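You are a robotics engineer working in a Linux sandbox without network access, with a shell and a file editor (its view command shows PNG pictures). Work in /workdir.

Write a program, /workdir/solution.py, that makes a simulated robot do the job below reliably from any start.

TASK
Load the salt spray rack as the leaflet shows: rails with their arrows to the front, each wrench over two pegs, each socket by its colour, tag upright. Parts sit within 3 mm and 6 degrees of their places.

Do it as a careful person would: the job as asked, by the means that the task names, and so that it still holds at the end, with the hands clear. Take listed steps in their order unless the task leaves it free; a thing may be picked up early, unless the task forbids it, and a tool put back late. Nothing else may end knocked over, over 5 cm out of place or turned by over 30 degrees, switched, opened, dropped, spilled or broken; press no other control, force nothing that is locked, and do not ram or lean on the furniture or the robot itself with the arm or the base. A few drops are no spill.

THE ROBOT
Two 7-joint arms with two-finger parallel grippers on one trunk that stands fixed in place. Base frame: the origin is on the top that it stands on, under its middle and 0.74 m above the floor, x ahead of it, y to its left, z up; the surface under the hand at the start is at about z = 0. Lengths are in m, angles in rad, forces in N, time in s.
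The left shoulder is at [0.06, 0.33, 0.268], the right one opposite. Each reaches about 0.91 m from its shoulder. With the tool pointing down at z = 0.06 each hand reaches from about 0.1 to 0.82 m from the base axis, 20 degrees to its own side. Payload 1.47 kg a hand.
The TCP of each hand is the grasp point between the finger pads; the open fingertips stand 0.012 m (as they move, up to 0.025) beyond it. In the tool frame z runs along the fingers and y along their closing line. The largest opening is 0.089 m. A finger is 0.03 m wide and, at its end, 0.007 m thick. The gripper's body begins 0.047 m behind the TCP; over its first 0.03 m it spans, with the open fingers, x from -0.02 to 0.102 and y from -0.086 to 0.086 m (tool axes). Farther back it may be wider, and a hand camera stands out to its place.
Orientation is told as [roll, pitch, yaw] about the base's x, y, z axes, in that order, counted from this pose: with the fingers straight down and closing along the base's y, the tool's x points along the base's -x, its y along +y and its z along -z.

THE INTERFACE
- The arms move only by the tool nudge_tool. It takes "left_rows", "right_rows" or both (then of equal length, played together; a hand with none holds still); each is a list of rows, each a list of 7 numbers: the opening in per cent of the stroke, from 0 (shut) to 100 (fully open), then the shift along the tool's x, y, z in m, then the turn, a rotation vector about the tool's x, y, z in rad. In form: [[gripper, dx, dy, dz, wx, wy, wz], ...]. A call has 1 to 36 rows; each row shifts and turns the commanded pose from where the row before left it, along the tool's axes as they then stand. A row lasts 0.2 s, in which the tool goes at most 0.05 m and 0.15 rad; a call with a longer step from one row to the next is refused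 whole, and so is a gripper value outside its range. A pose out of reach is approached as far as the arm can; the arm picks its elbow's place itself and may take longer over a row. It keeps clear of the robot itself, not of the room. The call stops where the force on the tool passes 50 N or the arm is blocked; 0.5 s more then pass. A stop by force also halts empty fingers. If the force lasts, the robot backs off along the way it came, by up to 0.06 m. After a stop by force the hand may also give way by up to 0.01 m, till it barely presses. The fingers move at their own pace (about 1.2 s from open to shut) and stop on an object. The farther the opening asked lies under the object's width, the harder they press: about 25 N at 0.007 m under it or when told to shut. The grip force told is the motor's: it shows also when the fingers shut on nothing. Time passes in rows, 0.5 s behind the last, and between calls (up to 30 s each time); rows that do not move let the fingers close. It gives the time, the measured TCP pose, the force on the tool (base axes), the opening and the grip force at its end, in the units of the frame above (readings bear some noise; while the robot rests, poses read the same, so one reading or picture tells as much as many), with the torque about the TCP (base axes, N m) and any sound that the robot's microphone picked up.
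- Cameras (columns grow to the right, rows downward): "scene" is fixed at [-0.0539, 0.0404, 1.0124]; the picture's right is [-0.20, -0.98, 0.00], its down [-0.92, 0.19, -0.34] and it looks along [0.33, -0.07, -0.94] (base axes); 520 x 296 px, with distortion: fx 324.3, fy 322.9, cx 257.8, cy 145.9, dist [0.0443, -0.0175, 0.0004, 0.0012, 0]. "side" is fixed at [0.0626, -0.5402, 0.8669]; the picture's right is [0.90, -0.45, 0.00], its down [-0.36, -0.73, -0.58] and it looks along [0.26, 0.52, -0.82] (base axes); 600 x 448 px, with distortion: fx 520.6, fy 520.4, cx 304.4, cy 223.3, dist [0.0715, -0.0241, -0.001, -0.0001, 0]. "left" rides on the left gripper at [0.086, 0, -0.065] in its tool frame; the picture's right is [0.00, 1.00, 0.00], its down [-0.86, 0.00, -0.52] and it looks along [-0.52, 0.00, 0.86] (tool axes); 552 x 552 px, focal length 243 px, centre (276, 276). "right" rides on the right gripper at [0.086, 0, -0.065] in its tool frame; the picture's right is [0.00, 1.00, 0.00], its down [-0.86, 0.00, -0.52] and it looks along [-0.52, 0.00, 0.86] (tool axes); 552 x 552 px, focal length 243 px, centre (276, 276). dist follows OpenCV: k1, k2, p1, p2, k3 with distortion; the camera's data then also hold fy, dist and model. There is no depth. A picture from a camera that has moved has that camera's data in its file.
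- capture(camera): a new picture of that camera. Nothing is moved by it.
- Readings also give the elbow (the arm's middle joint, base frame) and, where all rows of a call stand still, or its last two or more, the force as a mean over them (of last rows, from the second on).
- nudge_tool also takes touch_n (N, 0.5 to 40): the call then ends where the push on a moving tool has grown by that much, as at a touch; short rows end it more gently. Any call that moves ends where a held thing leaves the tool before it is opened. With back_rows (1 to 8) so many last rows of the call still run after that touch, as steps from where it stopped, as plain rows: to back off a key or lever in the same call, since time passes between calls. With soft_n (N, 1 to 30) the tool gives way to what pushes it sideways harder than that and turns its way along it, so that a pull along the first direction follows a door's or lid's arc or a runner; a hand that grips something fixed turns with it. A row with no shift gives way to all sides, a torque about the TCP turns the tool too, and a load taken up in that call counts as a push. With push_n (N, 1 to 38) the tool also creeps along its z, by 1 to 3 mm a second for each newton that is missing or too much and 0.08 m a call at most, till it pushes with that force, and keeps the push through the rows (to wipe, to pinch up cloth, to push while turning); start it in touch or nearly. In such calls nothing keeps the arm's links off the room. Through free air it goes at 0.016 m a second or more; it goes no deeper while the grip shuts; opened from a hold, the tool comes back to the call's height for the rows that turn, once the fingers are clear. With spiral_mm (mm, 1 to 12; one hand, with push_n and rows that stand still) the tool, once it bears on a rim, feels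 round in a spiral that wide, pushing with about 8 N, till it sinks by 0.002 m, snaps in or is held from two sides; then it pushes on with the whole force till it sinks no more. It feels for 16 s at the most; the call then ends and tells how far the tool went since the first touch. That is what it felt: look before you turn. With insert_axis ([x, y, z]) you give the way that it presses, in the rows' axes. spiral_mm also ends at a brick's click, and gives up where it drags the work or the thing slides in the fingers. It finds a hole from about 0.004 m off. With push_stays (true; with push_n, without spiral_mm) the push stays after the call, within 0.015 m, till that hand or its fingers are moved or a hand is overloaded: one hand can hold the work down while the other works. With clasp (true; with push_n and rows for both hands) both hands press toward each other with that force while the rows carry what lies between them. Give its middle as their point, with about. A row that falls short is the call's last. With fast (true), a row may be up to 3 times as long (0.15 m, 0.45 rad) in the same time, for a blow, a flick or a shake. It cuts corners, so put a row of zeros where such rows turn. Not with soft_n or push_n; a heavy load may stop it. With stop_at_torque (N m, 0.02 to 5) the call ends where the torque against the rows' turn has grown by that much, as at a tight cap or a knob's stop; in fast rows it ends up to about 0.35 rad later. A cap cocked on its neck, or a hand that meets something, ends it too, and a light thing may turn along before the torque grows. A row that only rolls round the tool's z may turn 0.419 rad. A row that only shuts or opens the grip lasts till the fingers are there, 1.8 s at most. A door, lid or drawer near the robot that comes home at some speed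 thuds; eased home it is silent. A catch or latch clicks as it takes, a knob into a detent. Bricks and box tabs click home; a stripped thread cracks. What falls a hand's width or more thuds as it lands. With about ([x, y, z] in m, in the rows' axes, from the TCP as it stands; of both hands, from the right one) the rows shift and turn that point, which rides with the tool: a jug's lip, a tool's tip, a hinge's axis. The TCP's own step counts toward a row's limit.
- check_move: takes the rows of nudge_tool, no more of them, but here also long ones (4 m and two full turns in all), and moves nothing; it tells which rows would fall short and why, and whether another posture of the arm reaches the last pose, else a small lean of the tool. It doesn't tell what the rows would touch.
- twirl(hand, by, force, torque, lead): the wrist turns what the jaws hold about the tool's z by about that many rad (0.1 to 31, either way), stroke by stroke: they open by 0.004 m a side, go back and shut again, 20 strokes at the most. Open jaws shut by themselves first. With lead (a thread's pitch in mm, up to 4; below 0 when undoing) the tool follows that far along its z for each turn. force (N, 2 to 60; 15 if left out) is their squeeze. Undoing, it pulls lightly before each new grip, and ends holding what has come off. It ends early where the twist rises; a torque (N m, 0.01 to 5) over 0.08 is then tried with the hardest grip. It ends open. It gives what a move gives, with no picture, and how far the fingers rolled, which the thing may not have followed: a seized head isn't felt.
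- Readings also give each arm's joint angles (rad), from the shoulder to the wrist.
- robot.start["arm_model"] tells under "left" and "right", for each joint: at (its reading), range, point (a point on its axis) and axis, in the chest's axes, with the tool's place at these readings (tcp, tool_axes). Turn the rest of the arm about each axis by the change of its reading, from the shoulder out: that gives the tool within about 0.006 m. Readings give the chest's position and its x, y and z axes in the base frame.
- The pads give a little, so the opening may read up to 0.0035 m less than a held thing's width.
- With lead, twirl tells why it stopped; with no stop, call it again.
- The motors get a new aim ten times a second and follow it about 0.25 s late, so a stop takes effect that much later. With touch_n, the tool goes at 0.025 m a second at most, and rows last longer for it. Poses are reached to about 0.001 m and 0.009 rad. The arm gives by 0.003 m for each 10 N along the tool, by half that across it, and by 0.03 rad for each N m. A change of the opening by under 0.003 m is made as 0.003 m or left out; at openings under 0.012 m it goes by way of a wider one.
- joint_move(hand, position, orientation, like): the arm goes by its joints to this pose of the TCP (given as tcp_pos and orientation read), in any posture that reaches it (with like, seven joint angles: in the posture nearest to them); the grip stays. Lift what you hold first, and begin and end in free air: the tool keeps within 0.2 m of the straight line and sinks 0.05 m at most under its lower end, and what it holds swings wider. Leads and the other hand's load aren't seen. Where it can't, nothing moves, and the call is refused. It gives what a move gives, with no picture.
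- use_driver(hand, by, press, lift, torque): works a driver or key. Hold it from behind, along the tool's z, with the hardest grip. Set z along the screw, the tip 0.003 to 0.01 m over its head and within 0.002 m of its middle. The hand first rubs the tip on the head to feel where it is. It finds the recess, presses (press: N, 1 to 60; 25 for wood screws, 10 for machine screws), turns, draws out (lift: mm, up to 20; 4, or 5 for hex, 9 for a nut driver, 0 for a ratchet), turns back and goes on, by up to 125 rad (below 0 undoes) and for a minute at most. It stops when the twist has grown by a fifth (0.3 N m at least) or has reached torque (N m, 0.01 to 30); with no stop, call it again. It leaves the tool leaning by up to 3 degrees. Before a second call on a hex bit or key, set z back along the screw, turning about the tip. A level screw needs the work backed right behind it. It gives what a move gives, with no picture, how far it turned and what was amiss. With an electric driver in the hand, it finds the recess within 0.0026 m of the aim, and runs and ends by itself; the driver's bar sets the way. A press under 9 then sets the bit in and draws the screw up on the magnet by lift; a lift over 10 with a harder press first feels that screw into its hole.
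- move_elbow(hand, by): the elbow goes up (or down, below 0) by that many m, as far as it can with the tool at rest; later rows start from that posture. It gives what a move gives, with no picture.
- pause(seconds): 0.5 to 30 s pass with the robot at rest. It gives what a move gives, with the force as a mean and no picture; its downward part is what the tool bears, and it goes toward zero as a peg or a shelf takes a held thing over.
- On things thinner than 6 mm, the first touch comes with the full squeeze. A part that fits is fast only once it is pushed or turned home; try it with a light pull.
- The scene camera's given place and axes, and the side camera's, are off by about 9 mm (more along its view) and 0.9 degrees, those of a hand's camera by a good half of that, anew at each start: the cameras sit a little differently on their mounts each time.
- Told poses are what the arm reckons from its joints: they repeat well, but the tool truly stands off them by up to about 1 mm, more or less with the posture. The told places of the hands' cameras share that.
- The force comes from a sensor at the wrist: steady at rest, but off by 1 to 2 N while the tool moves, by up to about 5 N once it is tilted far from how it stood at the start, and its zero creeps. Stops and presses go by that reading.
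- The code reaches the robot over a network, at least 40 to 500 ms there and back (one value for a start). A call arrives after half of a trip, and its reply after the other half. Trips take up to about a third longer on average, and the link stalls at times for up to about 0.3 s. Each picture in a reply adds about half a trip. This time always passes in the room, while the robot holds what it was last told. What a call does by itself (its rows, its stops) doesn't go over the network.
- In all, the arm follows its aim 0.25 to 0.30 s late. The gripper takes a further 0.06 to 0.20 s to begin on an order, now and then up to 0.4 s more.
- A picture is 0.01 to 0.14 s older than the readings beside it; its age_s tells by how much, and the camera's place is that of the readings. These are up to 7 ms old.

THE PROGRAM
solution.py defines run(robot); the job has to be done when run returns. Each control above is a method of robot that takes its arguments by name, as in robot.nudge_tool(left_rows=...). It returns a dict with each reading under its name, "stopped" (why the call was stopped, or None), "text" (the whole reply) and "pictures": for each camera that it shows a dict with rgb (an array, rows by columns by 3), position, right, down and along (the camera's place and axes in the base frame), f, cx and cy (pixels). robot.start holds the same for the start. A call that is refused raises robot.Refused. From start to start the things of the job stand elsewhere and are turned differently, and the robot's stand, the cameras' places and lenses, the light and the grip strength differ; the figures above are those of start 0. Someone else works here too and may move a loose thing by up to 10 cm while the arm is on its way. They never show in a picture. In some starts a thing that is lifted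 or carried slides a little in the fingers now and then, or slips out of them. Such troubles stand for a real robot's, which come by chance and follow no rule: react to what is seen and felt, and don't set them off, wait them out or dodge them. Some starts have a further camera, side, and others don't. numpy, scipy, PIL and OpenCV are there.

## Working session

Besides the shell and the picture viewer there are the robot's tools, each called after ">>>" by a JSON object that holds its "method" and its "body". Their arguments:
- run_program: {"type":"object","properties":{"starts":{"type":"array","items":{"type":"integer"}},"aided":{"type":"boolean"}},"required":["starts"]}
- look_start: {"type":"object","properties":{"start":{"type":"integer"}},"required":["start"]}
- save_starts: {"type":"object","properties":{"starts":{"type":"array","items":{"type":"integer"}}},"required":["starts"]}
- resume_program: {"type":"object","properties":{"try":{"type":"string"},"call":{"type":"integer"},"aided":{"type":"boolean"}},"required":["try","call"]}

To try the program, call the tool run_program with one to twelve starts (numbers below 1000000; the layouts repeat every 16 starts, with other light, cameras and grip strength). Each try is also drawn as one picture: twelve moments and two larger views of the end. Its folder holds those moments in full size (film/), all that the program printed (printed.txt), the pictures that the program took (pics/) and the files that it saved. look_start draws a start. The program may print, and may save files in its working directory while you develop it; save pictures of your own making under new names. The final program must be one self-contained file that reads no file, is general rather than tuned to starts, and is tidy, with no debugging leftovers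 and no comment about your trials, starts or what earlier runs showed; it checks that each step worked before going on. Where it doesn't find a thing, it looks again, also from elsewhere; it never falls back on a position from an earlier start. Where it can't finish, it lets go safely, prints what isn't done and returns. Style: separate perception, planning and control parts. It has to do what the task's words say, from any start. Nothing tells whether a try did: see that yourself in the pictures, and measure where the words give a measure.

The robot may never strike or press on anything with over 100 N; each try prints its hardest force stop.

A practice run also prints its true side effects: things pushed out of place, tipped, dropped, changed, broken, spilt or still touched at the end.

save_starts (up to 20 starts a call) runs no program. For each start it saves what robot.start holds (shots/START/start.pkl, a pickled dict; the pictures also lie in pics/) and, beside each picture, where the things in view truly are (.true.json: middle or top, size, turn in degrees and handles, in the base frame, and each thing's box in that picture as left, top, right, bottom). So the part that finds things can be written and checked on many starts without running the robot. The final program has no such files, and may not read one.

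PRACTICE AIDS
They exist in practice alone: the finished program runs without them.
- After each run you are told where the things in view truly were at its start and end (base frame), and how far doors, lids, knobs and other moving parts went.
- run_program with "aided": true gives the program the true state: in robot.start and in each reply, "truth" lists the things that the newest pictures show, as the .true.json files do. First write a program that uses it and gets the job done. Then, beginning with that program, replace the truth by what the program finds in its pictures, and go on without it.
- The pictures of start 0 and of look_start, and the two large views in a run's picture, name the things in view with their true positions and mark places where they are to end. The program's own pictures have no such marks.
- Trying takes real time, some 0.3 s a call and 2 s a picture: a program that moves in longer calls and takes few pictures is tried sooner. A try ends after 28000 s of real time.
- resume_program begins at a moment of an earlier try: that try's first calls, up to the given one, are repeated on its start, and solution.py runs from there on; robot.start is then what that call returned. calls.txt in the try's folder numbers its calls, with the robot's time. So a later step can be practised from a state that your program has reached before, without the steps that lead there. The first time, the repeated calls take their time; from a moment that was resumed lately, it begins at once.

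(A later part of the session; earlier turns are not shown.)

```bash
cd /workdir; cat src/40_scene.py
```

```text
# ======================================================================================
# Perception 3: the scene
# ======================================================================================

TABLE = np.array([(-0.12, -0.68), (0.8, 0.65)])
ROBOT = Body(robot_shape(), pose())
NOWHERE = pose((0, 0, -10))
FOUND, GONE = 0.36, 0.24                # the credit that shows a thing to be at a place, or not to be there
RESTING, SEATED, FALLEN = slack_of(4, 0.3, 0.4, 5), slack_of(1.5, 0.5, 0.3, 2), slack_of(4, 6, 3, 6)
VIVID = ('blue', 'gold', 'orange')      # paints that no other one is taken for
WIDE, NEAR = (10, 6, 4, 2.5, 2), (4, 2.5, 2)


def credit(body, views, blockers=()):
    edges, colours = likeness(body, views, blockers)
    return edges * min(1, colours / 0.6)


def overlap(a, b):
    """Whether two bodies take up the same room."""
    if np.linalg.norm(a.middle - b.middle) > a.shape.radius + b.shape.radius:
        return False
    return any(np.mean(one.shape.clearance(apply(inverse(one.pose), other.skin[::5])) < 0.5 * MM) > 0.4
               for one, other in ((a, b), (b, a)))


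def borne(body, others):
    """Whether the body rests on something: it neither floats nor has sunk into the table."""
    points = np.vstack([apply(body.pose, body.shape.corners), body.skin])
    gaps = (other.shape.clearance(apply(inverse(other.pose), points)).min() for other in others
            if np.linalg.norm(other.middle - body.middle) < other.shape.radius + body.shape.radius)
    return points[:, 2].min() > -4.5 * MM and min([points[:, 2].min(), *gaps]) < 4 * MM


def around(point, reach):
    return np.clip([point[:2] - reach, point[:2] + reach], *TABLE)


@dataclass
class Find:
    """A place where a thing of that kind may be, and the slack that its way of resting leaves it."""
    credit: float
    pose: np.ndarray
    kind: Kind
    slack: np.ndarray

    @property
    def body(self):
        return Body(self.kind.shape, self.pose)


class Thing(Body):
    """A loose thing where it was last seen. It is lost until found, and once that place shows empty."""

    def __init__(self, kind):
        super().__init__(kind.shape, raised(NOWHERE, kind.stand))
        self.kind, self.lost, self.fallen, self.slack = kind, True, False, RESTING
        self.home = self.pose           # where it was last seen at rest
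        self.mates = []                 # the things that go along with it
        self.leads = []                 # where searches have put it since it was last in the hand

    def mates_at(self, place):
        return [Body(mate.shape, place @ inverse(self.pose) @ mate.pose) for mate in self.mates]

    def move(self, place):
        for mate, body in zip(self.mates, self.mates_at(place)):
            mate.pose = body.pose
        self.pose, self.home, self.lost = place, place, False

    def match(self, place, views, slack, reaches, blockers, axes=None):
        """The credit and the pose of its best fit to the views near that place."""
        body = fit(Body(self.shape, place), views, slack, reaches, blockers, axes, self.mates_at(place))
        return credit(body, views, [*blockers, *self.mates_at(body.pose)]), body.pose

    def finds(self, mosaic, ways, slacks, blockers=()):
        """Its fits at the most likely places of the mosaic, where it rests in one of the (pose, period) ways."""
        def may_be(body):
            return (ROBOT.shape.clearance(body.skin[::5]).min() > -4 * MM
                    and likeness(body, mosaic.views, blockers)[1] > 0.2)

        places = [(score - 0.04 * rank * (len(ways) > 1), place) for rest, period in ways
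                  for rank, (score, place) in enumerate(mosaic.places(self.shape, rest, period, 8))]
        places = sorted(places, key=lambda entry: -entry[0])[:12 + 2 * len(ways)]
        least = 0.6 * places[0][0] * (len(ways) == 1)
        places = [place for score, place in places if score > least and may_be(Body(self.shape, place))]
        reaches = np.geomspace(2.8 * mosaic.cell / MM, 2.5, 4)
        return [Find(*self.match(place, mosaic.views, slack, reaches, blockers), self.kind, slack)
                for place, slack in itertools.product(places, slacks)]

    def fallen_finds(self, mosaic, known):
        """The same for any way of resting. The best fits are shaken, in case they have caught on wrong edges."""
        def trust(find):
            letdowns = sum(np.linalg.norm(find.body.middle - lead) < 0.02 for lead in self.leads)
            return (0.9 if find.slack is FALLEN else 1) * 0.87 ** min(letdowns, 3)

        def sound(finds):
            finds = [replace(find, credit=find.credit * trust(find)) for find in finds
                     if borne(find.body, [*known, *self.mates_at(find.pose)])]
            return sorted(finds, key=lambda find: -find.credit)

        def shaken(find):
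            middle, long = pose(find.body.middle), np.ptp(self.shape.corners[:, 0]) > 0.1
            for share, change in zip(np.linspace(-1, 1, 14), itertools.cycle(kind.lookalikes(True))):
                jolt = middle @ stepped(chance.normal(0, 0.6 * find.slack)) @ inverse(middle) @ find.pose @ change
                slid = find.pose @ pose(0.055 * share * X)
                spun = middle @ flat_pose(0, 0, 0, 2.7 * share) @ inverse(middle) @ find.pose
                for start, reaches in ((jolt, NEAR), (slid if long else spun, WIDE[1:])):
                    yield Find(*self.match(start, mosaic.views, find.slack, reaches, known), kind, find.slack)

        kind, chance = self.kind, np.random.default_rng(0)
        rests = [flat_pose(0, 0, kind.stand), *kind.rests(np.array([0, PLATE, 28, 42]) * MM)]
        ways = [(rest, kind.period if rest[2, 2] ** 2 > 0.99 else 2 * np.pi) for rest in rests]
        finds = sound(self.finds(mosaic, ways, [RESTING, FALLEN], known))
        for slack, upright in itertools.product((RESTING, FALLEN), (False, True)):
            alike = [find for find in finds if find.slack is slack and (abs(find.pose[2, 2]) > 0.8) == upright]
            if alike and finds[0].credit < 0.7:
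                finds = sound([*shaken(alike[0])]) + finds
                finds.sort(key=lambda find: -find.credit)
        return finds

    def read_features(self, views, blockers):
        """Settles which it has of the poses that look nearly alike."""
        if len(changes := self.kind.lookalikes(self.fallen)) > 1:
            fits = [self.match(self.pose @ change, views, self.slack, NEAR, blockers) for change in changes]
            self.move(max(fits, key=lambda entry: entry[0])[1])


class Hold:
    """A part in the hand. The camera rides with it, so its picture stays the same unless it slides."""
    STILL = np.array([0.01 * MM, MM, 0.01 * MM, 0.02 * DEG, 0.002 * DEG, 0.2 * DEG])     # along the tool's axes
    SLIDING = np.array([MM, 0.5 * MM, 3 * MM, 0.02 * DEG, 1.5 * DEG, 0.2 * DEG])

    def __init__(self, part, view):
        self.part, self.gap = part, view.gap
        self.shape, self.pose = as_seen(part, view), inverse(view.tool) @ part.pose

    def update(self, view):
        """Brings the part's pose in the tool's frame up to date, and tells whether the view shows the part."""
        def fitted(drop, slack, reaches):
            body = fit(Body(self.shape, raised(view.tool @ self.pose, -drop)), [view], slack, reaches, (), view.tool)
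            match = Match(body, view, 2)
            return match.support() / match.weight.sum() if match.size else 0, inverse(view.tool) @ body.pose

        still = fitted(0, self.STILL, NEAR)
        slid = max((fitted(drop * MM, self.SLIDING, WIDE[1:]) for drop in (0, 4, 8)), key=lambda entry: entry[0])
        support, self.pose = slid if slid[0] > still[0] + 0.15 else still
        self.part.pose = view.tool @ self.pose
        return support > 0.33

    def tool_for(self, place):
        return place @ inverse(self.pose)


class Scene:
    def __init__(self):
        self.rack, self.tag_holder = Thing(RACK), Thing(TAG_HOLDER)
        self.parts = [Thing(step.kind) for step in STEPS]
        self.furniture = [Thing(kind) for kind in FURNITURE]
        self.of_kind(TAG)[0].mates = [self.tag_holder]

    def of_kind(self, kind):
        return [part for part in self.parts if part.kind is kind]

    def others(self, *left_out):
        things = (self.rack, self.tag_holder, *self.furniture, *self.parts)
        return [ROBOT, *(thing for thing in things if thing.pose[2, 3] > -1 and thing not in left_out)]

    def find_rack(self, views):
        """Finds the rack before the cameras are calibrated, and calibrates them roughly on it."""
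        for _, place in Mosaic(views, TABLE, 6 * MM).places(RACK.shape, pose(), RACK.period, 2):
            body = Body(RACK.shape, place)
            calibrate([body], views, (16, 12, 8, 5, 3))
            if credit(body, views) > FOUND:
                return self.rack.move(body.pose)
            for view in views:
                view.camera.correction = pose()

    def search(self, things, views, area=TABLE, fallen=False):
        """Searches the area for lost things: as they are laid out or, if fallen, resting in any way."""
        @cache
        def mosaic_of(cell, colour):
            masked = [body for body in known if colour is None or colour in body.shape.paint]
            return Mosaic([view.without(masked) for view in views], area, cell)

        known = self.others(*things, *(mate for thing in things for mate in thing.mates))
        known = [body for body in known if body is ROBOT or body is self.tag_holder or not body.lost]
        finds = []
        for kind, thing in {thing.kind: thing for thing in things}.items():
            vivid = fallen and kind.shape.colour in VIVID
            mosaic = mosaic_of(6 * MM if kind.shape.radius > 0.11 else 2.5 * MM, kind.shape.colour if vivid else None)
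            if fallen and kind.grips:
                likely = [(self.goal(step), SEATED) for step in STEPS if step.kind is kind and not self.rack.lost]
                likely += [(other.home, RESTING) for other in things if other.kind is kind]
                finds += [Find(*thing.match(place, views, slack, NEAR, known), kind, RESTING) for place, slack in likely]
                finds += thing.fallen_finds(mosaic, known)
            else:
                finds += thing.finds(mosaic, [(flat_pose(0, 0, kind.stand), kind.period)], [RESTING])
        for find in sorted(finds, key=lambda find: -find.credit):
            thing = next((thing for thing in things if thing.lost and thing.kind is find.kind), None)
            if thing and find.credit > FOUND and not any(overlap(find.body, other) for other in known):
                thing.move(find.pose)
                thing.fallen, thing.slack = fallen, find.slack
                thing.leads += [thing.middle] * fallen
                thing.read_features(views, known)
                known.append(thing)

    def check(self, thing, views, slack=None, least=FOUND):
        """Refines a thing's pose from views that show it, or finds that it is lost."""
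        blockers = self.others(thing, *thing.mates)
        for reaches in (NEAR, WIDE):
            score, place = thing.match(thing.pose, views, thing.slack if slack is None else slack, reaches, blockers)
            if score > (0.5 if reaches is NEAR else least):
                return thing.move(place)
        thing.lost = True

    def check_rack(self, view):
        """Places the rack as this one view has it, which takes out the arm's error in its present posture."""
        self.rack.move(flat_pose(*self.rack.pose[:2, 3], 0, yaw_of(self.rack.pose)))
        self.check(self.rack, [view], slack_of(3, 0.1, 0.3, 2), GONE)
        self.rack.lost &= view.shows(self.rack.skin[::4], self.others(self.rack)).mean() > 0.15

    def check_seat(self, part, views):
        """Checks a part that should be in its place, also against the chance that it has stuck higher up."""
        blockers = self.others(part)
        self.check(part, views, SEATED)
        stuck, _ = part.match(raised(part.pose, 5 * MM), views, FALLEN, WIDE, blockers)
        part.lost |= stuck > credit(part, views, blockers) + 0.06

    def review(self, views):
        """Checks the loose parts that the views show well: they may have been moved or knocked over."""
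        for part in self.loose_parts():
            blockers = self.others(part, *part.mates)
            showing = [view for view in views if view.shows(part.skin[::4], blockers).mean() > 0.8]
            if showing and credit(part, showing, blockers) < FOUND:
                self.check(part, showing, least=GONE if len(showing) == 1 else FOUND)

    def loose_parts(self):
        return [part for part in self.parts if not part.lost and part not in self.rack.mates]

    def goal(self, step):
        """Where a step's part belongs. The funnel goes by the tube, which has some play in its ring."""
        goal = self.rack.pose @ step.place
        if step.kind is FUNNEL:
            tube = self.of_kind(TUBE)[0]
            goal[:2, 3] = apply(tube.pose, (0, 0, 68 * MM))[:2]
        return goal

    def sits(self, part, step):
        """Whether the part is in the step's place, well within the 3 mm and 6 degrees allowed."""
        if part.lost or part.kind is not step.kind:
            return False
        error = inverse(self.rack.pose @ step.place) @ part.pose
        twist = part.kind.period and np.abs(wrap(yaw_of(error) - part.kind.turns)).min()
        return (np.linalg.norm(apply(error, part.shape.middle) - part.shape.middle) < 2.7 * MM
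                and max(twist, angle_between(error[:3, 2], Z)) < 5 * DEG)

    def steps_left(self):
        """The steps that are not done. The parts of the others now go along with the rack."""
        self.rack.mates = [part for part in self.parts if any(self.sits(part, step) for step in STEPS)]
        return [step for step in STEPS if not any(self.sits(part, step) for part in self.rack.mates)]
```

```bash
cd /workdir; cat src/50_plan.py src/60_arm.py
```

```text
# ======================================================================================
# Planning: arm postures, grasps and routes
# ======================================================================================

HOVER = 0.08                            # the hand looks from this far over a grasp, and arrives there
DRAG = 0.04                             # how far a part is drawn out of a corner
TIGHT, FAR = 1.1 * MM, 0.04             # the least room that the hand needs, and the most that counts


class Reach:
    """What one arm can do. Its twist is the roll of the wrist: 0 with the camera on the far side."""

    def __init__(self, side):
        self.sign = 1 if side == 'left' else -1
        self.shoulder = np.array([0.06, 0.33 * self.sign, 0.268])
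        self.barred = []                # poses that have proved to be of no use

    def polar(self, point):
        x, y = point[:2] - self.shoulder[:2]
        return np.hypot(x, y), np.arctan2(y, x)

    def point(self, radius, azimuth, height):
        return np.array([*self.shoulder[:2] + radius * np.array([np.cos(azimuth), np.sin(azimuth)]), height])

    def posture(self, tool):
        """The wrist's azimuth, its twist, and the tool's lean in the axes of its yaw."""
        lean = unit(np.cross(-Z, tool[:3, 2])) * angle_between(-Z, tool[:3, 2])
        yaw = yaw_of(turn(-lean) @ tool[:3, :3] @ DOWN)
        _, azimuth = self.polar(apply(tool, (0, 0, -0.247)))
        return azimuth, wrap(yaw - azimuth - np.pi), turn((0, 0, -yaw)) @ lean

    def tool(self, position, azimuth, twist, lean=(0, 0, 0)):
        yaw = azimuth + np.pi + twist
        return tool_pose(position, yaw, turn((0, 0, yaw)) @ lean)

    def strain(self, tool):
        """The cost of the posture at that pose, which grows toward the arm's limits."""
        azimuth, twist, _ = self.posture(tool)
        outward = np.array([np.cos(azimuth), np.sin(azimuth), 0])
        wrist = apply(tool, (0, 0, -0.247)) - 0.076 * unit(outward - (outward @ tool[:3, 2]) * tool[:3, 2])
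        span = np.linalg.norm(wrist - self.shoulder)
        forearm = np.linspace(self.shoulder, apply(tool, (0, 0, -0.247)), 12)[:, :2]
        margins = np.array([(span - 0.115) / 0.07, (0.632 - span) / 0.04, (2.85 - abs(twist)) / 0.6,
                            (2.3 - abs(azimuth)) / 0.3, ((wrist - self.shoulder) @ outward - 0.103) / 0.03,
                            (np.linalg.norm(forearm - MAST, axis=1).min() - 0.12) / 0.05,
                            (np.linalg.norm(forearm - self.shoulder[:2] * (1, -1), axis=1).min() - 0.19) / 0.08])
        if margins.min() < 0 or any(distance(tool, other) < 0.02 and angle_of(inverse(tool) @ other) < 0.2
                                    for other in self.barred):
            return np.inf
        return 0.05 * abs(twist) + 4 * (span < 0.165) + 2 * (np.clip(1 - margins, 0, 1) ** 2).sum()

    def arc(self, a, b):
        """Poses on the way from a to b: round the shoulder, and twisting within the wrist's range."""
        ends = [np.hstack([*self.polar(tool[:3, 3]), tool[2, 3], *self.posture(tool)]) for tool in (a, b)]
        radius, azimuth, height, wrist_azimuth, twist, *lean = ends[1] - ends[0]
        length = np.linalg.norm([radius, azimuth * max(ends[0][0], ends[1][0]), height])
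        count = int(max(length / 0.042, np.hypot(wrist_azimuth + twist, np.linalg.norm(lean)) / 0.135)) + 1
        return [self.tool(self.point(*mix[:3]), mix[3], mix[4], mix[5:]) for mix in np.linspace(*ends, count + 1)[1:]]


def cloud_of(points):
    return np.ascontiguousarray(points.T, np.float32)


def room(cloud, frame, boxes):
    """The least distance from the boxes, set in a frame, to the points in the cloud's columns."""
    frame, boxes = np.float32(inverse(frame)), np.float32(boxes)[..., None]
    local = frame[:3, :3] @ cloud + frame[:3, 3:]
    local = local.compress(((local > boxes.min((0, 1)) - FAR) & (local < boxes.max((0, 1)) + FAR)).all(0), axis=1)
    outside = np.maximum(np.maximum(boxes[:, 0] - local, local - boxes[:, 1]), 0)
    return float(np.einsum('bkp,bkp->bp', outside, outside).min(initial=FAR ** 2)) ** 0.5


def lowest(frame, boxes):
    return frame[2, 3] + (boxes * frame[2, :3]).min(1).sum(1).min()


@dataclass(eq=False)
class Grasp:
    tool: np.ndarray                    # in the part's frame
    width: float                        # 0 if the fingertips only press on the part
    gap: float                          # the opening with which the fingers come and go
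    cost: float = 0.0


@cache
def skin_of(kind):
    return cloud_of(kind.shape.skin[::2])


@cache
def grasps_of(kind):
    grasps = []
    for grip, sign, pitch in itertools.product(kind.grips, (1, -1), np.arange(0, 360, 15) * DEG):
        y, width = sign * np.array(grip.axis, float), grip.width * MM
        z = turn(y * pitch) @ (X if y[2] else -Z)
        centred = pose(np.multiply(grip.middle, MM), np.c_[np.cross(y, z), y, z])
        for (rank, depth), offset in itertools.product(enumerate(grip.depths), grip.offsets):
            tool = centred @ pose((offset * MM, 0, depth * MM - fingertip(width)))
            if room(skin_of(kind), tool, hand_boxes(width + 6 * MM)) > 2 * MM:
                cost = grip.cost + 0.8 * rank + abs(offset) / 10
                grasps += [Grasp(tool, width, max(width + spare * MM, 13 * MM), cost + extra)
                           for spare, extra in ((13, 0), (6.5, 0.8))]
    return grasps


@lru_cache(20000)
def clears(kind, grasp, up):
    """Whether the open hand gets past the part itself as it comes and goes along `up`, in the tool's axes."""
    return all(room(skin_of(kind), grasp.tool @ pose(np.multiply(up, height)), hand_boxes(grasp.gap)) > 1.8 * MM
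               for height in (7 * MM, 15 * MM, 30 * MM))


def awkwardness(tools):
    """The cost of each pose's lean; most of all, the fingers should close along a level line."""
    lean, slant = np.arccos(np.clip(-tools[..., 2, 2], -1, 1)), np.abs(tools[..., 2, 1])
    return np.where((lean < 63 * DEG) & (slant < 0.6), 3 * lean ** 2 + 10 * slant ** 2, np.inf)


@dataclass(eq=False)
class Move:
    """A part picked up and put down by one arm."""
    reach: Reach
    part: Thing
    grasp: Grasp
    goal: np.ndarray
    cost: float
    final: bool = True                  # or is it only set down, to be taken anew?

    @property
    def pick(self):
        return self.part.pose @ self.grasp.tool

    @property
    def place(self):
        return self.goal @ self.grasp.tool


class Planner:
    """Plans for the scene as it stands, but for the part that is to be moved."""

    def __init__(self, scene, part=None):
        self.part, self.rack = part, scene.rack
        self.cloud = cloud_of(np.vstack([body.skin for body in scene.others(part)]))
        self.floor = min(0, apply(part.pose, part.shape.corners)[:, 2].min()) if part else 0
        self.costs = {}

    def cost(self, reach, tool, grasp):
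        """The cost of coming down to that pose with the fingers open, and of closing them there."""
        key = (reach.sign, grasp.gap, *(tool[:3].ravel() * 4000 + 0.37).astype(int))
        if key not in self.costs:
            boxes = np.vstack([hand_boxes(grasp.gap), finger_boxes(grasp.width)[:2]])
            floor = lowest(tool, boxes) - self.floor
            cost = reach.strain(tool) + reach.strain(raised(tool, HOVER)) if floor > TIGHT else np.inf
            for height, wanted in ((0, 9 * MM), (HOVER / 2, 15 * MM), (HOVER, 20 * MM)):
                if cost < np.inf:
                    spare = min(room(self.cloud, raised(tool, height), boxes), floor + height)
                    cost += 5 * max(0, 1 - spare / wanted) ** 2 if spare > TIGHT else np.inf
            self.costs[key] = cost
        clear = self.costs[key] < np.inf and clears(self.part.kind, grasp, tuple(tool[2, :3].round(2)))
        return self.costs[key] if clear else np.inf

    def best_move(self, start, goals, hands):
        """The cheapest move from a start to one of the (pose, cost) goals, by one of the (reach, pose, cost) hands."""
        if not goals:
            return None
        best, limit, grasps = None, np.inf, grasps_of(self.part.kind)
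        tools, (ends, end_costs) = np.array([grasp.tool for grasp in grasps]), map(np.array, zip(*goals))
        bounds = ((awkwardness(start @ tools) + [grasp.cost for grasp in grasps])[:, None]
                  + awkwardness(ends @ tools[:, None]) + end_costs)
        for index, (reach, now, extra) in itertools.product(np.argsort(bounds.min(1)), hands):
            if bounds[index].min() >= limit:
                break
            grasp, pick = grasps[index], start @ tools[index]
            so_far = extra + self.cost(reach, pick, grasp) + 0.25 * angle_of(inverse(now) @ pick) ** 0.5
            for end in np.argsort(bounds[index]):
                if (cost := so_far + bounds[index, end]) >= limit:
                    break
                place = ends[end] @ grasp.tool
                cost += self.cost(reach, place, grasp) + 0.1 * angle_of(inverse(pick) @ place)
                if cost < limit:
                    best, limit = Move(reach, self.part, grasp, ends[end], cost), cost
        return best

    def stops(self):
        """Poses in which the part can be set down for a while: near the rack, with much room around."""
        kind, clutter = self.part.kind, KDTree(self.cloud[:2].T)
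        spots = np.array(list(itertools.product(np.arange(0.15, 0.6, 0.025), np.arange(-0.45, 0.55, 0.025))))
        worth = (np.minimum(clutter.query(spots)[0], kind.shape.radius + 0.06)
                 - 0.08 * np.linalg.norm(spots - self.rack.pose[:2, 3], axis=1))
        stops = []
        for _ in range(4):
            spot = spots[worth.argmax()]
            worth[np.linalg.norm(spots - spot, axis=1) < 0.15] = -1
            stops += [flat_pose(*spot, 0, yaw) @ rest for rest in kind.rests([0])
                      for yaw in np.arange(8 if kind.period or abs(rest[2, 2]) < 0.99 else 1) * np.pi / 4]
        return [stop for stop in stops if clutter.query(apply(stop, kind.shape.skin[::9])[:, :2])[0].min() > 0.015]

    def set_down(self, stops, hands):
        if move := self.best_move(self.part.pose, stops, hands):
            move.final = False
        return move

    def aside(self, hands):
        """A move that takes the part out of the way."""
        return self.set_down([(stop, angle_between(stop[:3, 2], Z)) for stop in self.stops()], hands)

    def plan(self, goal, hands):
        """The part's move to its goal or, if there is none, to a spot from where it can be taken on."""
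        kind = self.part.kind
        goals = [(goal @ flat_pose(0, 0, 0, yaw), 0 if kind.as_shown(yaw) else 3) for yaw in kind.turns]
        if move := self.best_move(self.part.pose, goals, hands):
            return move
        for _ in range(2 if self.aside(hands) else 0):
            goals = [(stop, onward.cost) for stop in self.stops() if (onward := self.best_move(stop, goals, hands))]
            if move := self.set_down(goals, hands):
                return move

    def drag(self, hands):
        """A move in which the shut fingertips press on the part and draw it out into the open."""
        part, skin, moves = self.part, self.part.skin[::2], []
        top = skin[np.linalg.norm((skin - part.middle)[:, :2], axis=1) < 15 * MM, 2].max() + 2 * MM
        beside = KDTree(self.cloud[:, self.cloud[2] > skin[:, 2].min() + 2.5 * MM].T)
        for heading in np.arange(0, 360, 15) * DEG:
            way = turn(heading * Z) @ X
            spare = np.array([beside.query(skin + length * way)[0].min() for length in np.linspace(0, DRAG, 9)])
            hindrance = 2000 * np.maximum(min(spare[0], 3 * MM) - spare, 0).sum() - 300 * min(spare[-1], 0.02)
            for (reach, _, extra), quarter, lean, ahead in itertools.product(hands, range(4), (0, 0.4), (0, 9 * MM)):
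                tool = tool_pose(part.middle, heading + quarter * np.pi / 2, lean * turn(reach.polar(part.middle)[1] * Z) @ Y)
                tool = tool @ pose((0, 0, -fingertip(SHUT)))
                tool = shifted(tool, ahead * way + (top - lowest(tool, finger_boxes(SHUT))) * Z)
                grasp = Grasp(inverse(part.pose) @ tool, 0, SHUT)
                cost = sum(self.cost(reach, shifted(tool, share * DRAG * way), grasp) for share in (0, 0.5, 1))
                cost += hindrance + extra + 8 * lean + 300 * ahead
                moves.append(Move(reach, part, grasp, shifted(part.pose, DRAG * way), cost, False))
        return min((move for move in moves if move.cost < np.inf), key=lambda move: move.cost, default=None)

    def route(self, reach, start, end, gap, held=None):
        """Poses from start to end that keep the hand, and the part that it holds, well clear of things."""
        def cost_of(tool):
            spare = room(self.cloud, tool, hand_boxes(gap))
            if held is not None:
                corners = self.part.shape.corners
                spare = min(spare, room(self.cloud, tool @ held, np.array([(corners.min(0), corners.max(0))])))
            return min(0.02 * reach.strain(tool), 10) + 0.02 + (1 - spare / FAR) ** 2 + 30 * (spare < 5 * MM)

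        best, limit = None, np.inf
        for height, detour in itertools.product((0, 0.14, 0.17, 0.21, 0.26, 0.32), (False, True)):
            stations = [raised(tool, max(0, height - tool[2, 3])) for tool in (start, end)]
            if detour:
                azimuth = np.mean([reach.polar(tool[:3, 3])[1] for tool in stations])
                middle = reach.point(0.33, azimuth, max(tool[2, 3] for tool in stations))
                stations[1:1] = [reach.tool(middle, azimuth, *reach.posture(tool)[1:]) for tool in stations]
            path = [stations[0], *(tool for a, b in zip(stations, stations[1:]) for tool in reach.arc(a, b))]
            cost = 3 * height + detour
            for tool in path:
                cost += cost_of(tool) if cost < limit else 0
            if cost < limit:
                best, limit = [*path, end], cost
        return best

    def vantage(self, reach, spot, height, twist):
        """A pose from where the hand's camera looks down on the spot, as near to the wish as is safe."""
        radius, azimuth = reach.polar(spot)
        for rise, back in itertools.product((0, 0.05, 0.1, 0.16), (0, 0.05, 0.1, -0.05)):
            tool = reach.tool(reach.point(np.clip(radius, 0.29, 0.6) - back, azimuth, height + rise), azimuth, twist)
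            tool = shifted(tool, -0.035 * tool[:3, 0])
            if reach.strain(tool) < 2.5 and room(self.cloud, tool, hand_boxes(STROKE)) > 0.03:
                return tool


def next_move(scene, step, parts, hands):
    """The best move for one of the step's parts. Loose parts that are in the way are moved aside first."""
    def aside(body, margin):
        gaps = {other: body.shape.clearance(apply(inverse(body.pose), other.skin)).min()
                for other in scene.loose_parts() if other.kind is not step.kind}
        moves = (Planner(scene, other).aside(hands) for other in sorted(gaps, key=gaps.get) if gaps[other] < margin)
        return next(filter(None, moves), None)

    goal = scene.goal(step)
    if move := aside(Body(step.kind.shape, goal), 2 * MM):
        return move
    moves = [move for part in parts if (move := Planner(scene, part).plan(goal, hands))]
    if moves:
        return min(moves, key=lambda move: move.cost + 10 * (not move.final))
    planner = Planner(scene, parts[0])
    return aside(parts[0], 0.03) or planner.aside(hands) or planner.drag(hands)


# ======================================================================================
# Control 1: one arm
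# ======================================================================================

class Trouble(Exception):
    """Something has not worked out; the step is to be tried anew."""


class Arm:
    def __init__(self, robot, side):
        self.robot, self.side, self.reach, self.camera = robot, side, Reach(side), Camera()
        self.opening = STROKE           # as asked; it is 0 while the hand holds a part
        self.read(robot.start)

    def read(self, reply, aim=None):
        """Takes the readings from a reply, and gives the reason why its call was stopped, if any.

        Rows go on from the pose that was last aimed at, which the measured one only comes near to.
        """
        position, orientation, self.gap, self.joints = (
            reply[f'{self.side}_{name}'] for name in ('tcp_pos', 'orientation', 'finger_gap', 'joint angles'))
        self.tool = pose(position, Rotation.from_euler('xyz', orientation).as_matrix() @ DOWN)
        miss = np.inf if aim is None or reply.get('stopped') else distance(aim, self.tool)
        self.aim = between(aim, self.tool, 0.25 if miss < 1.7 * MM else 0.8) if miss < 8 * MM else self.tool
        return reply.get('stopped')

    @property
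    def holds(self):
        return self.opening == 0 and self.gap > 1.2 * MM

    def row(self, here, there):
        step = inverse(here) @ there
        return [float(value) for value in (100 * min(self.opening / STROKE, 1), *step[:3, 3], *rotvec(step))]

    def nudge(self, stations, **guards):
        rows = [*map(self.row, [self.aim, *stations], stations)]
        reply = self.robot.nudge_tool(**{f'{self.side}_rows': rows}, **guards)
        return self.read(reply, None if 'push_n' in guards else stations[-1])

    def try_path(self, path, stride=0.045, **guards):
        """Moves the tool through the poses, and gives the reason if it was stopped on the way."""
        stations = []
        for here, there in zip([self.aim, *path], path):
            count = int(max(distance(here, there) / stride, angle_of(inverse(here) @ there) / 0.135)) + 1
            stations += [between(here, there, (k + 1) / count) for k in range(count)]
        stations += [stations[-1]] * 2
        for first in range(0, len(stations), 36):
            stopped = self.nudge(stations[first:first + 36], **guards)
            if self.opening == 0 and not self.holds:
                raise Trouble(f'the part has slipped out of the {self.side} hand')
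            if stopped:
                return stopped

    def feel_down(self):
        """Presses the held part down on the rim that it has met, and feels round until it goes in."""
        self.try_path([self.aim], push_n=8, spiral_mm=4, insert_axis=[*map(float, -self.aim[2, :3])])

    def follow(self, path, stride=0.045, **guards):
        if stopped := self.try_path(path, stride, **guards):
            raise Trouble(f'the {self.side} hand was stopped: {stopped}')

    def rise(self, height, stride):
        self.follow([raised(self.aim, height)], stride)

    def open_to(self, opening):
        self.opening = opening
        self.nudge([self.aim])

    def can_follow(self, path):
        stations = [self.aim, *path[::len(path) // 30 + 1], path[-1]]
        try:
            reply = self.robot.check_move(**{f'{self.side}_rows': [*map(self.row, stations, stations[1:])]})
        except self.robot.Refused:
            return True
        return 'fall short' not in reply['text']

    @property
    def askew(self):
        """Whether the elbow has wandered far out of the upright plane through shoulder and hand."""
        return abs(self.joints[2]) > 0.9 or abs(self.joints[4]) > 0.9

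    def straighten(self, position, twist):
        """Goes through free air to a pose with the tool upright, and puts the elbow up in its plane."""
        _, azimuth = self.reach.polar(position)
        like = [-self.reach.sign * azimuth, -0.4, 0, 2.1, 0, 1.45, self.reach.sign * twist]
        try:
            self.read(self.robot.joint_move(hand=self.side, position=[*map(float, position)], like=[*map(float, like)],
                                            orientation=[0, 0, float(wrap(azimuth + np.pi + twist))]))
        except self.robot.Refused:
            self.follow(self.reach.arc(self.aim, self.reach.tool(position, azimuth, twist)))

    def look(self):
        picture = self.robot.capture(camera=self.side)['pictures'][self.side]
        return View(picture, self.camera, self.tool, self.gap)
```

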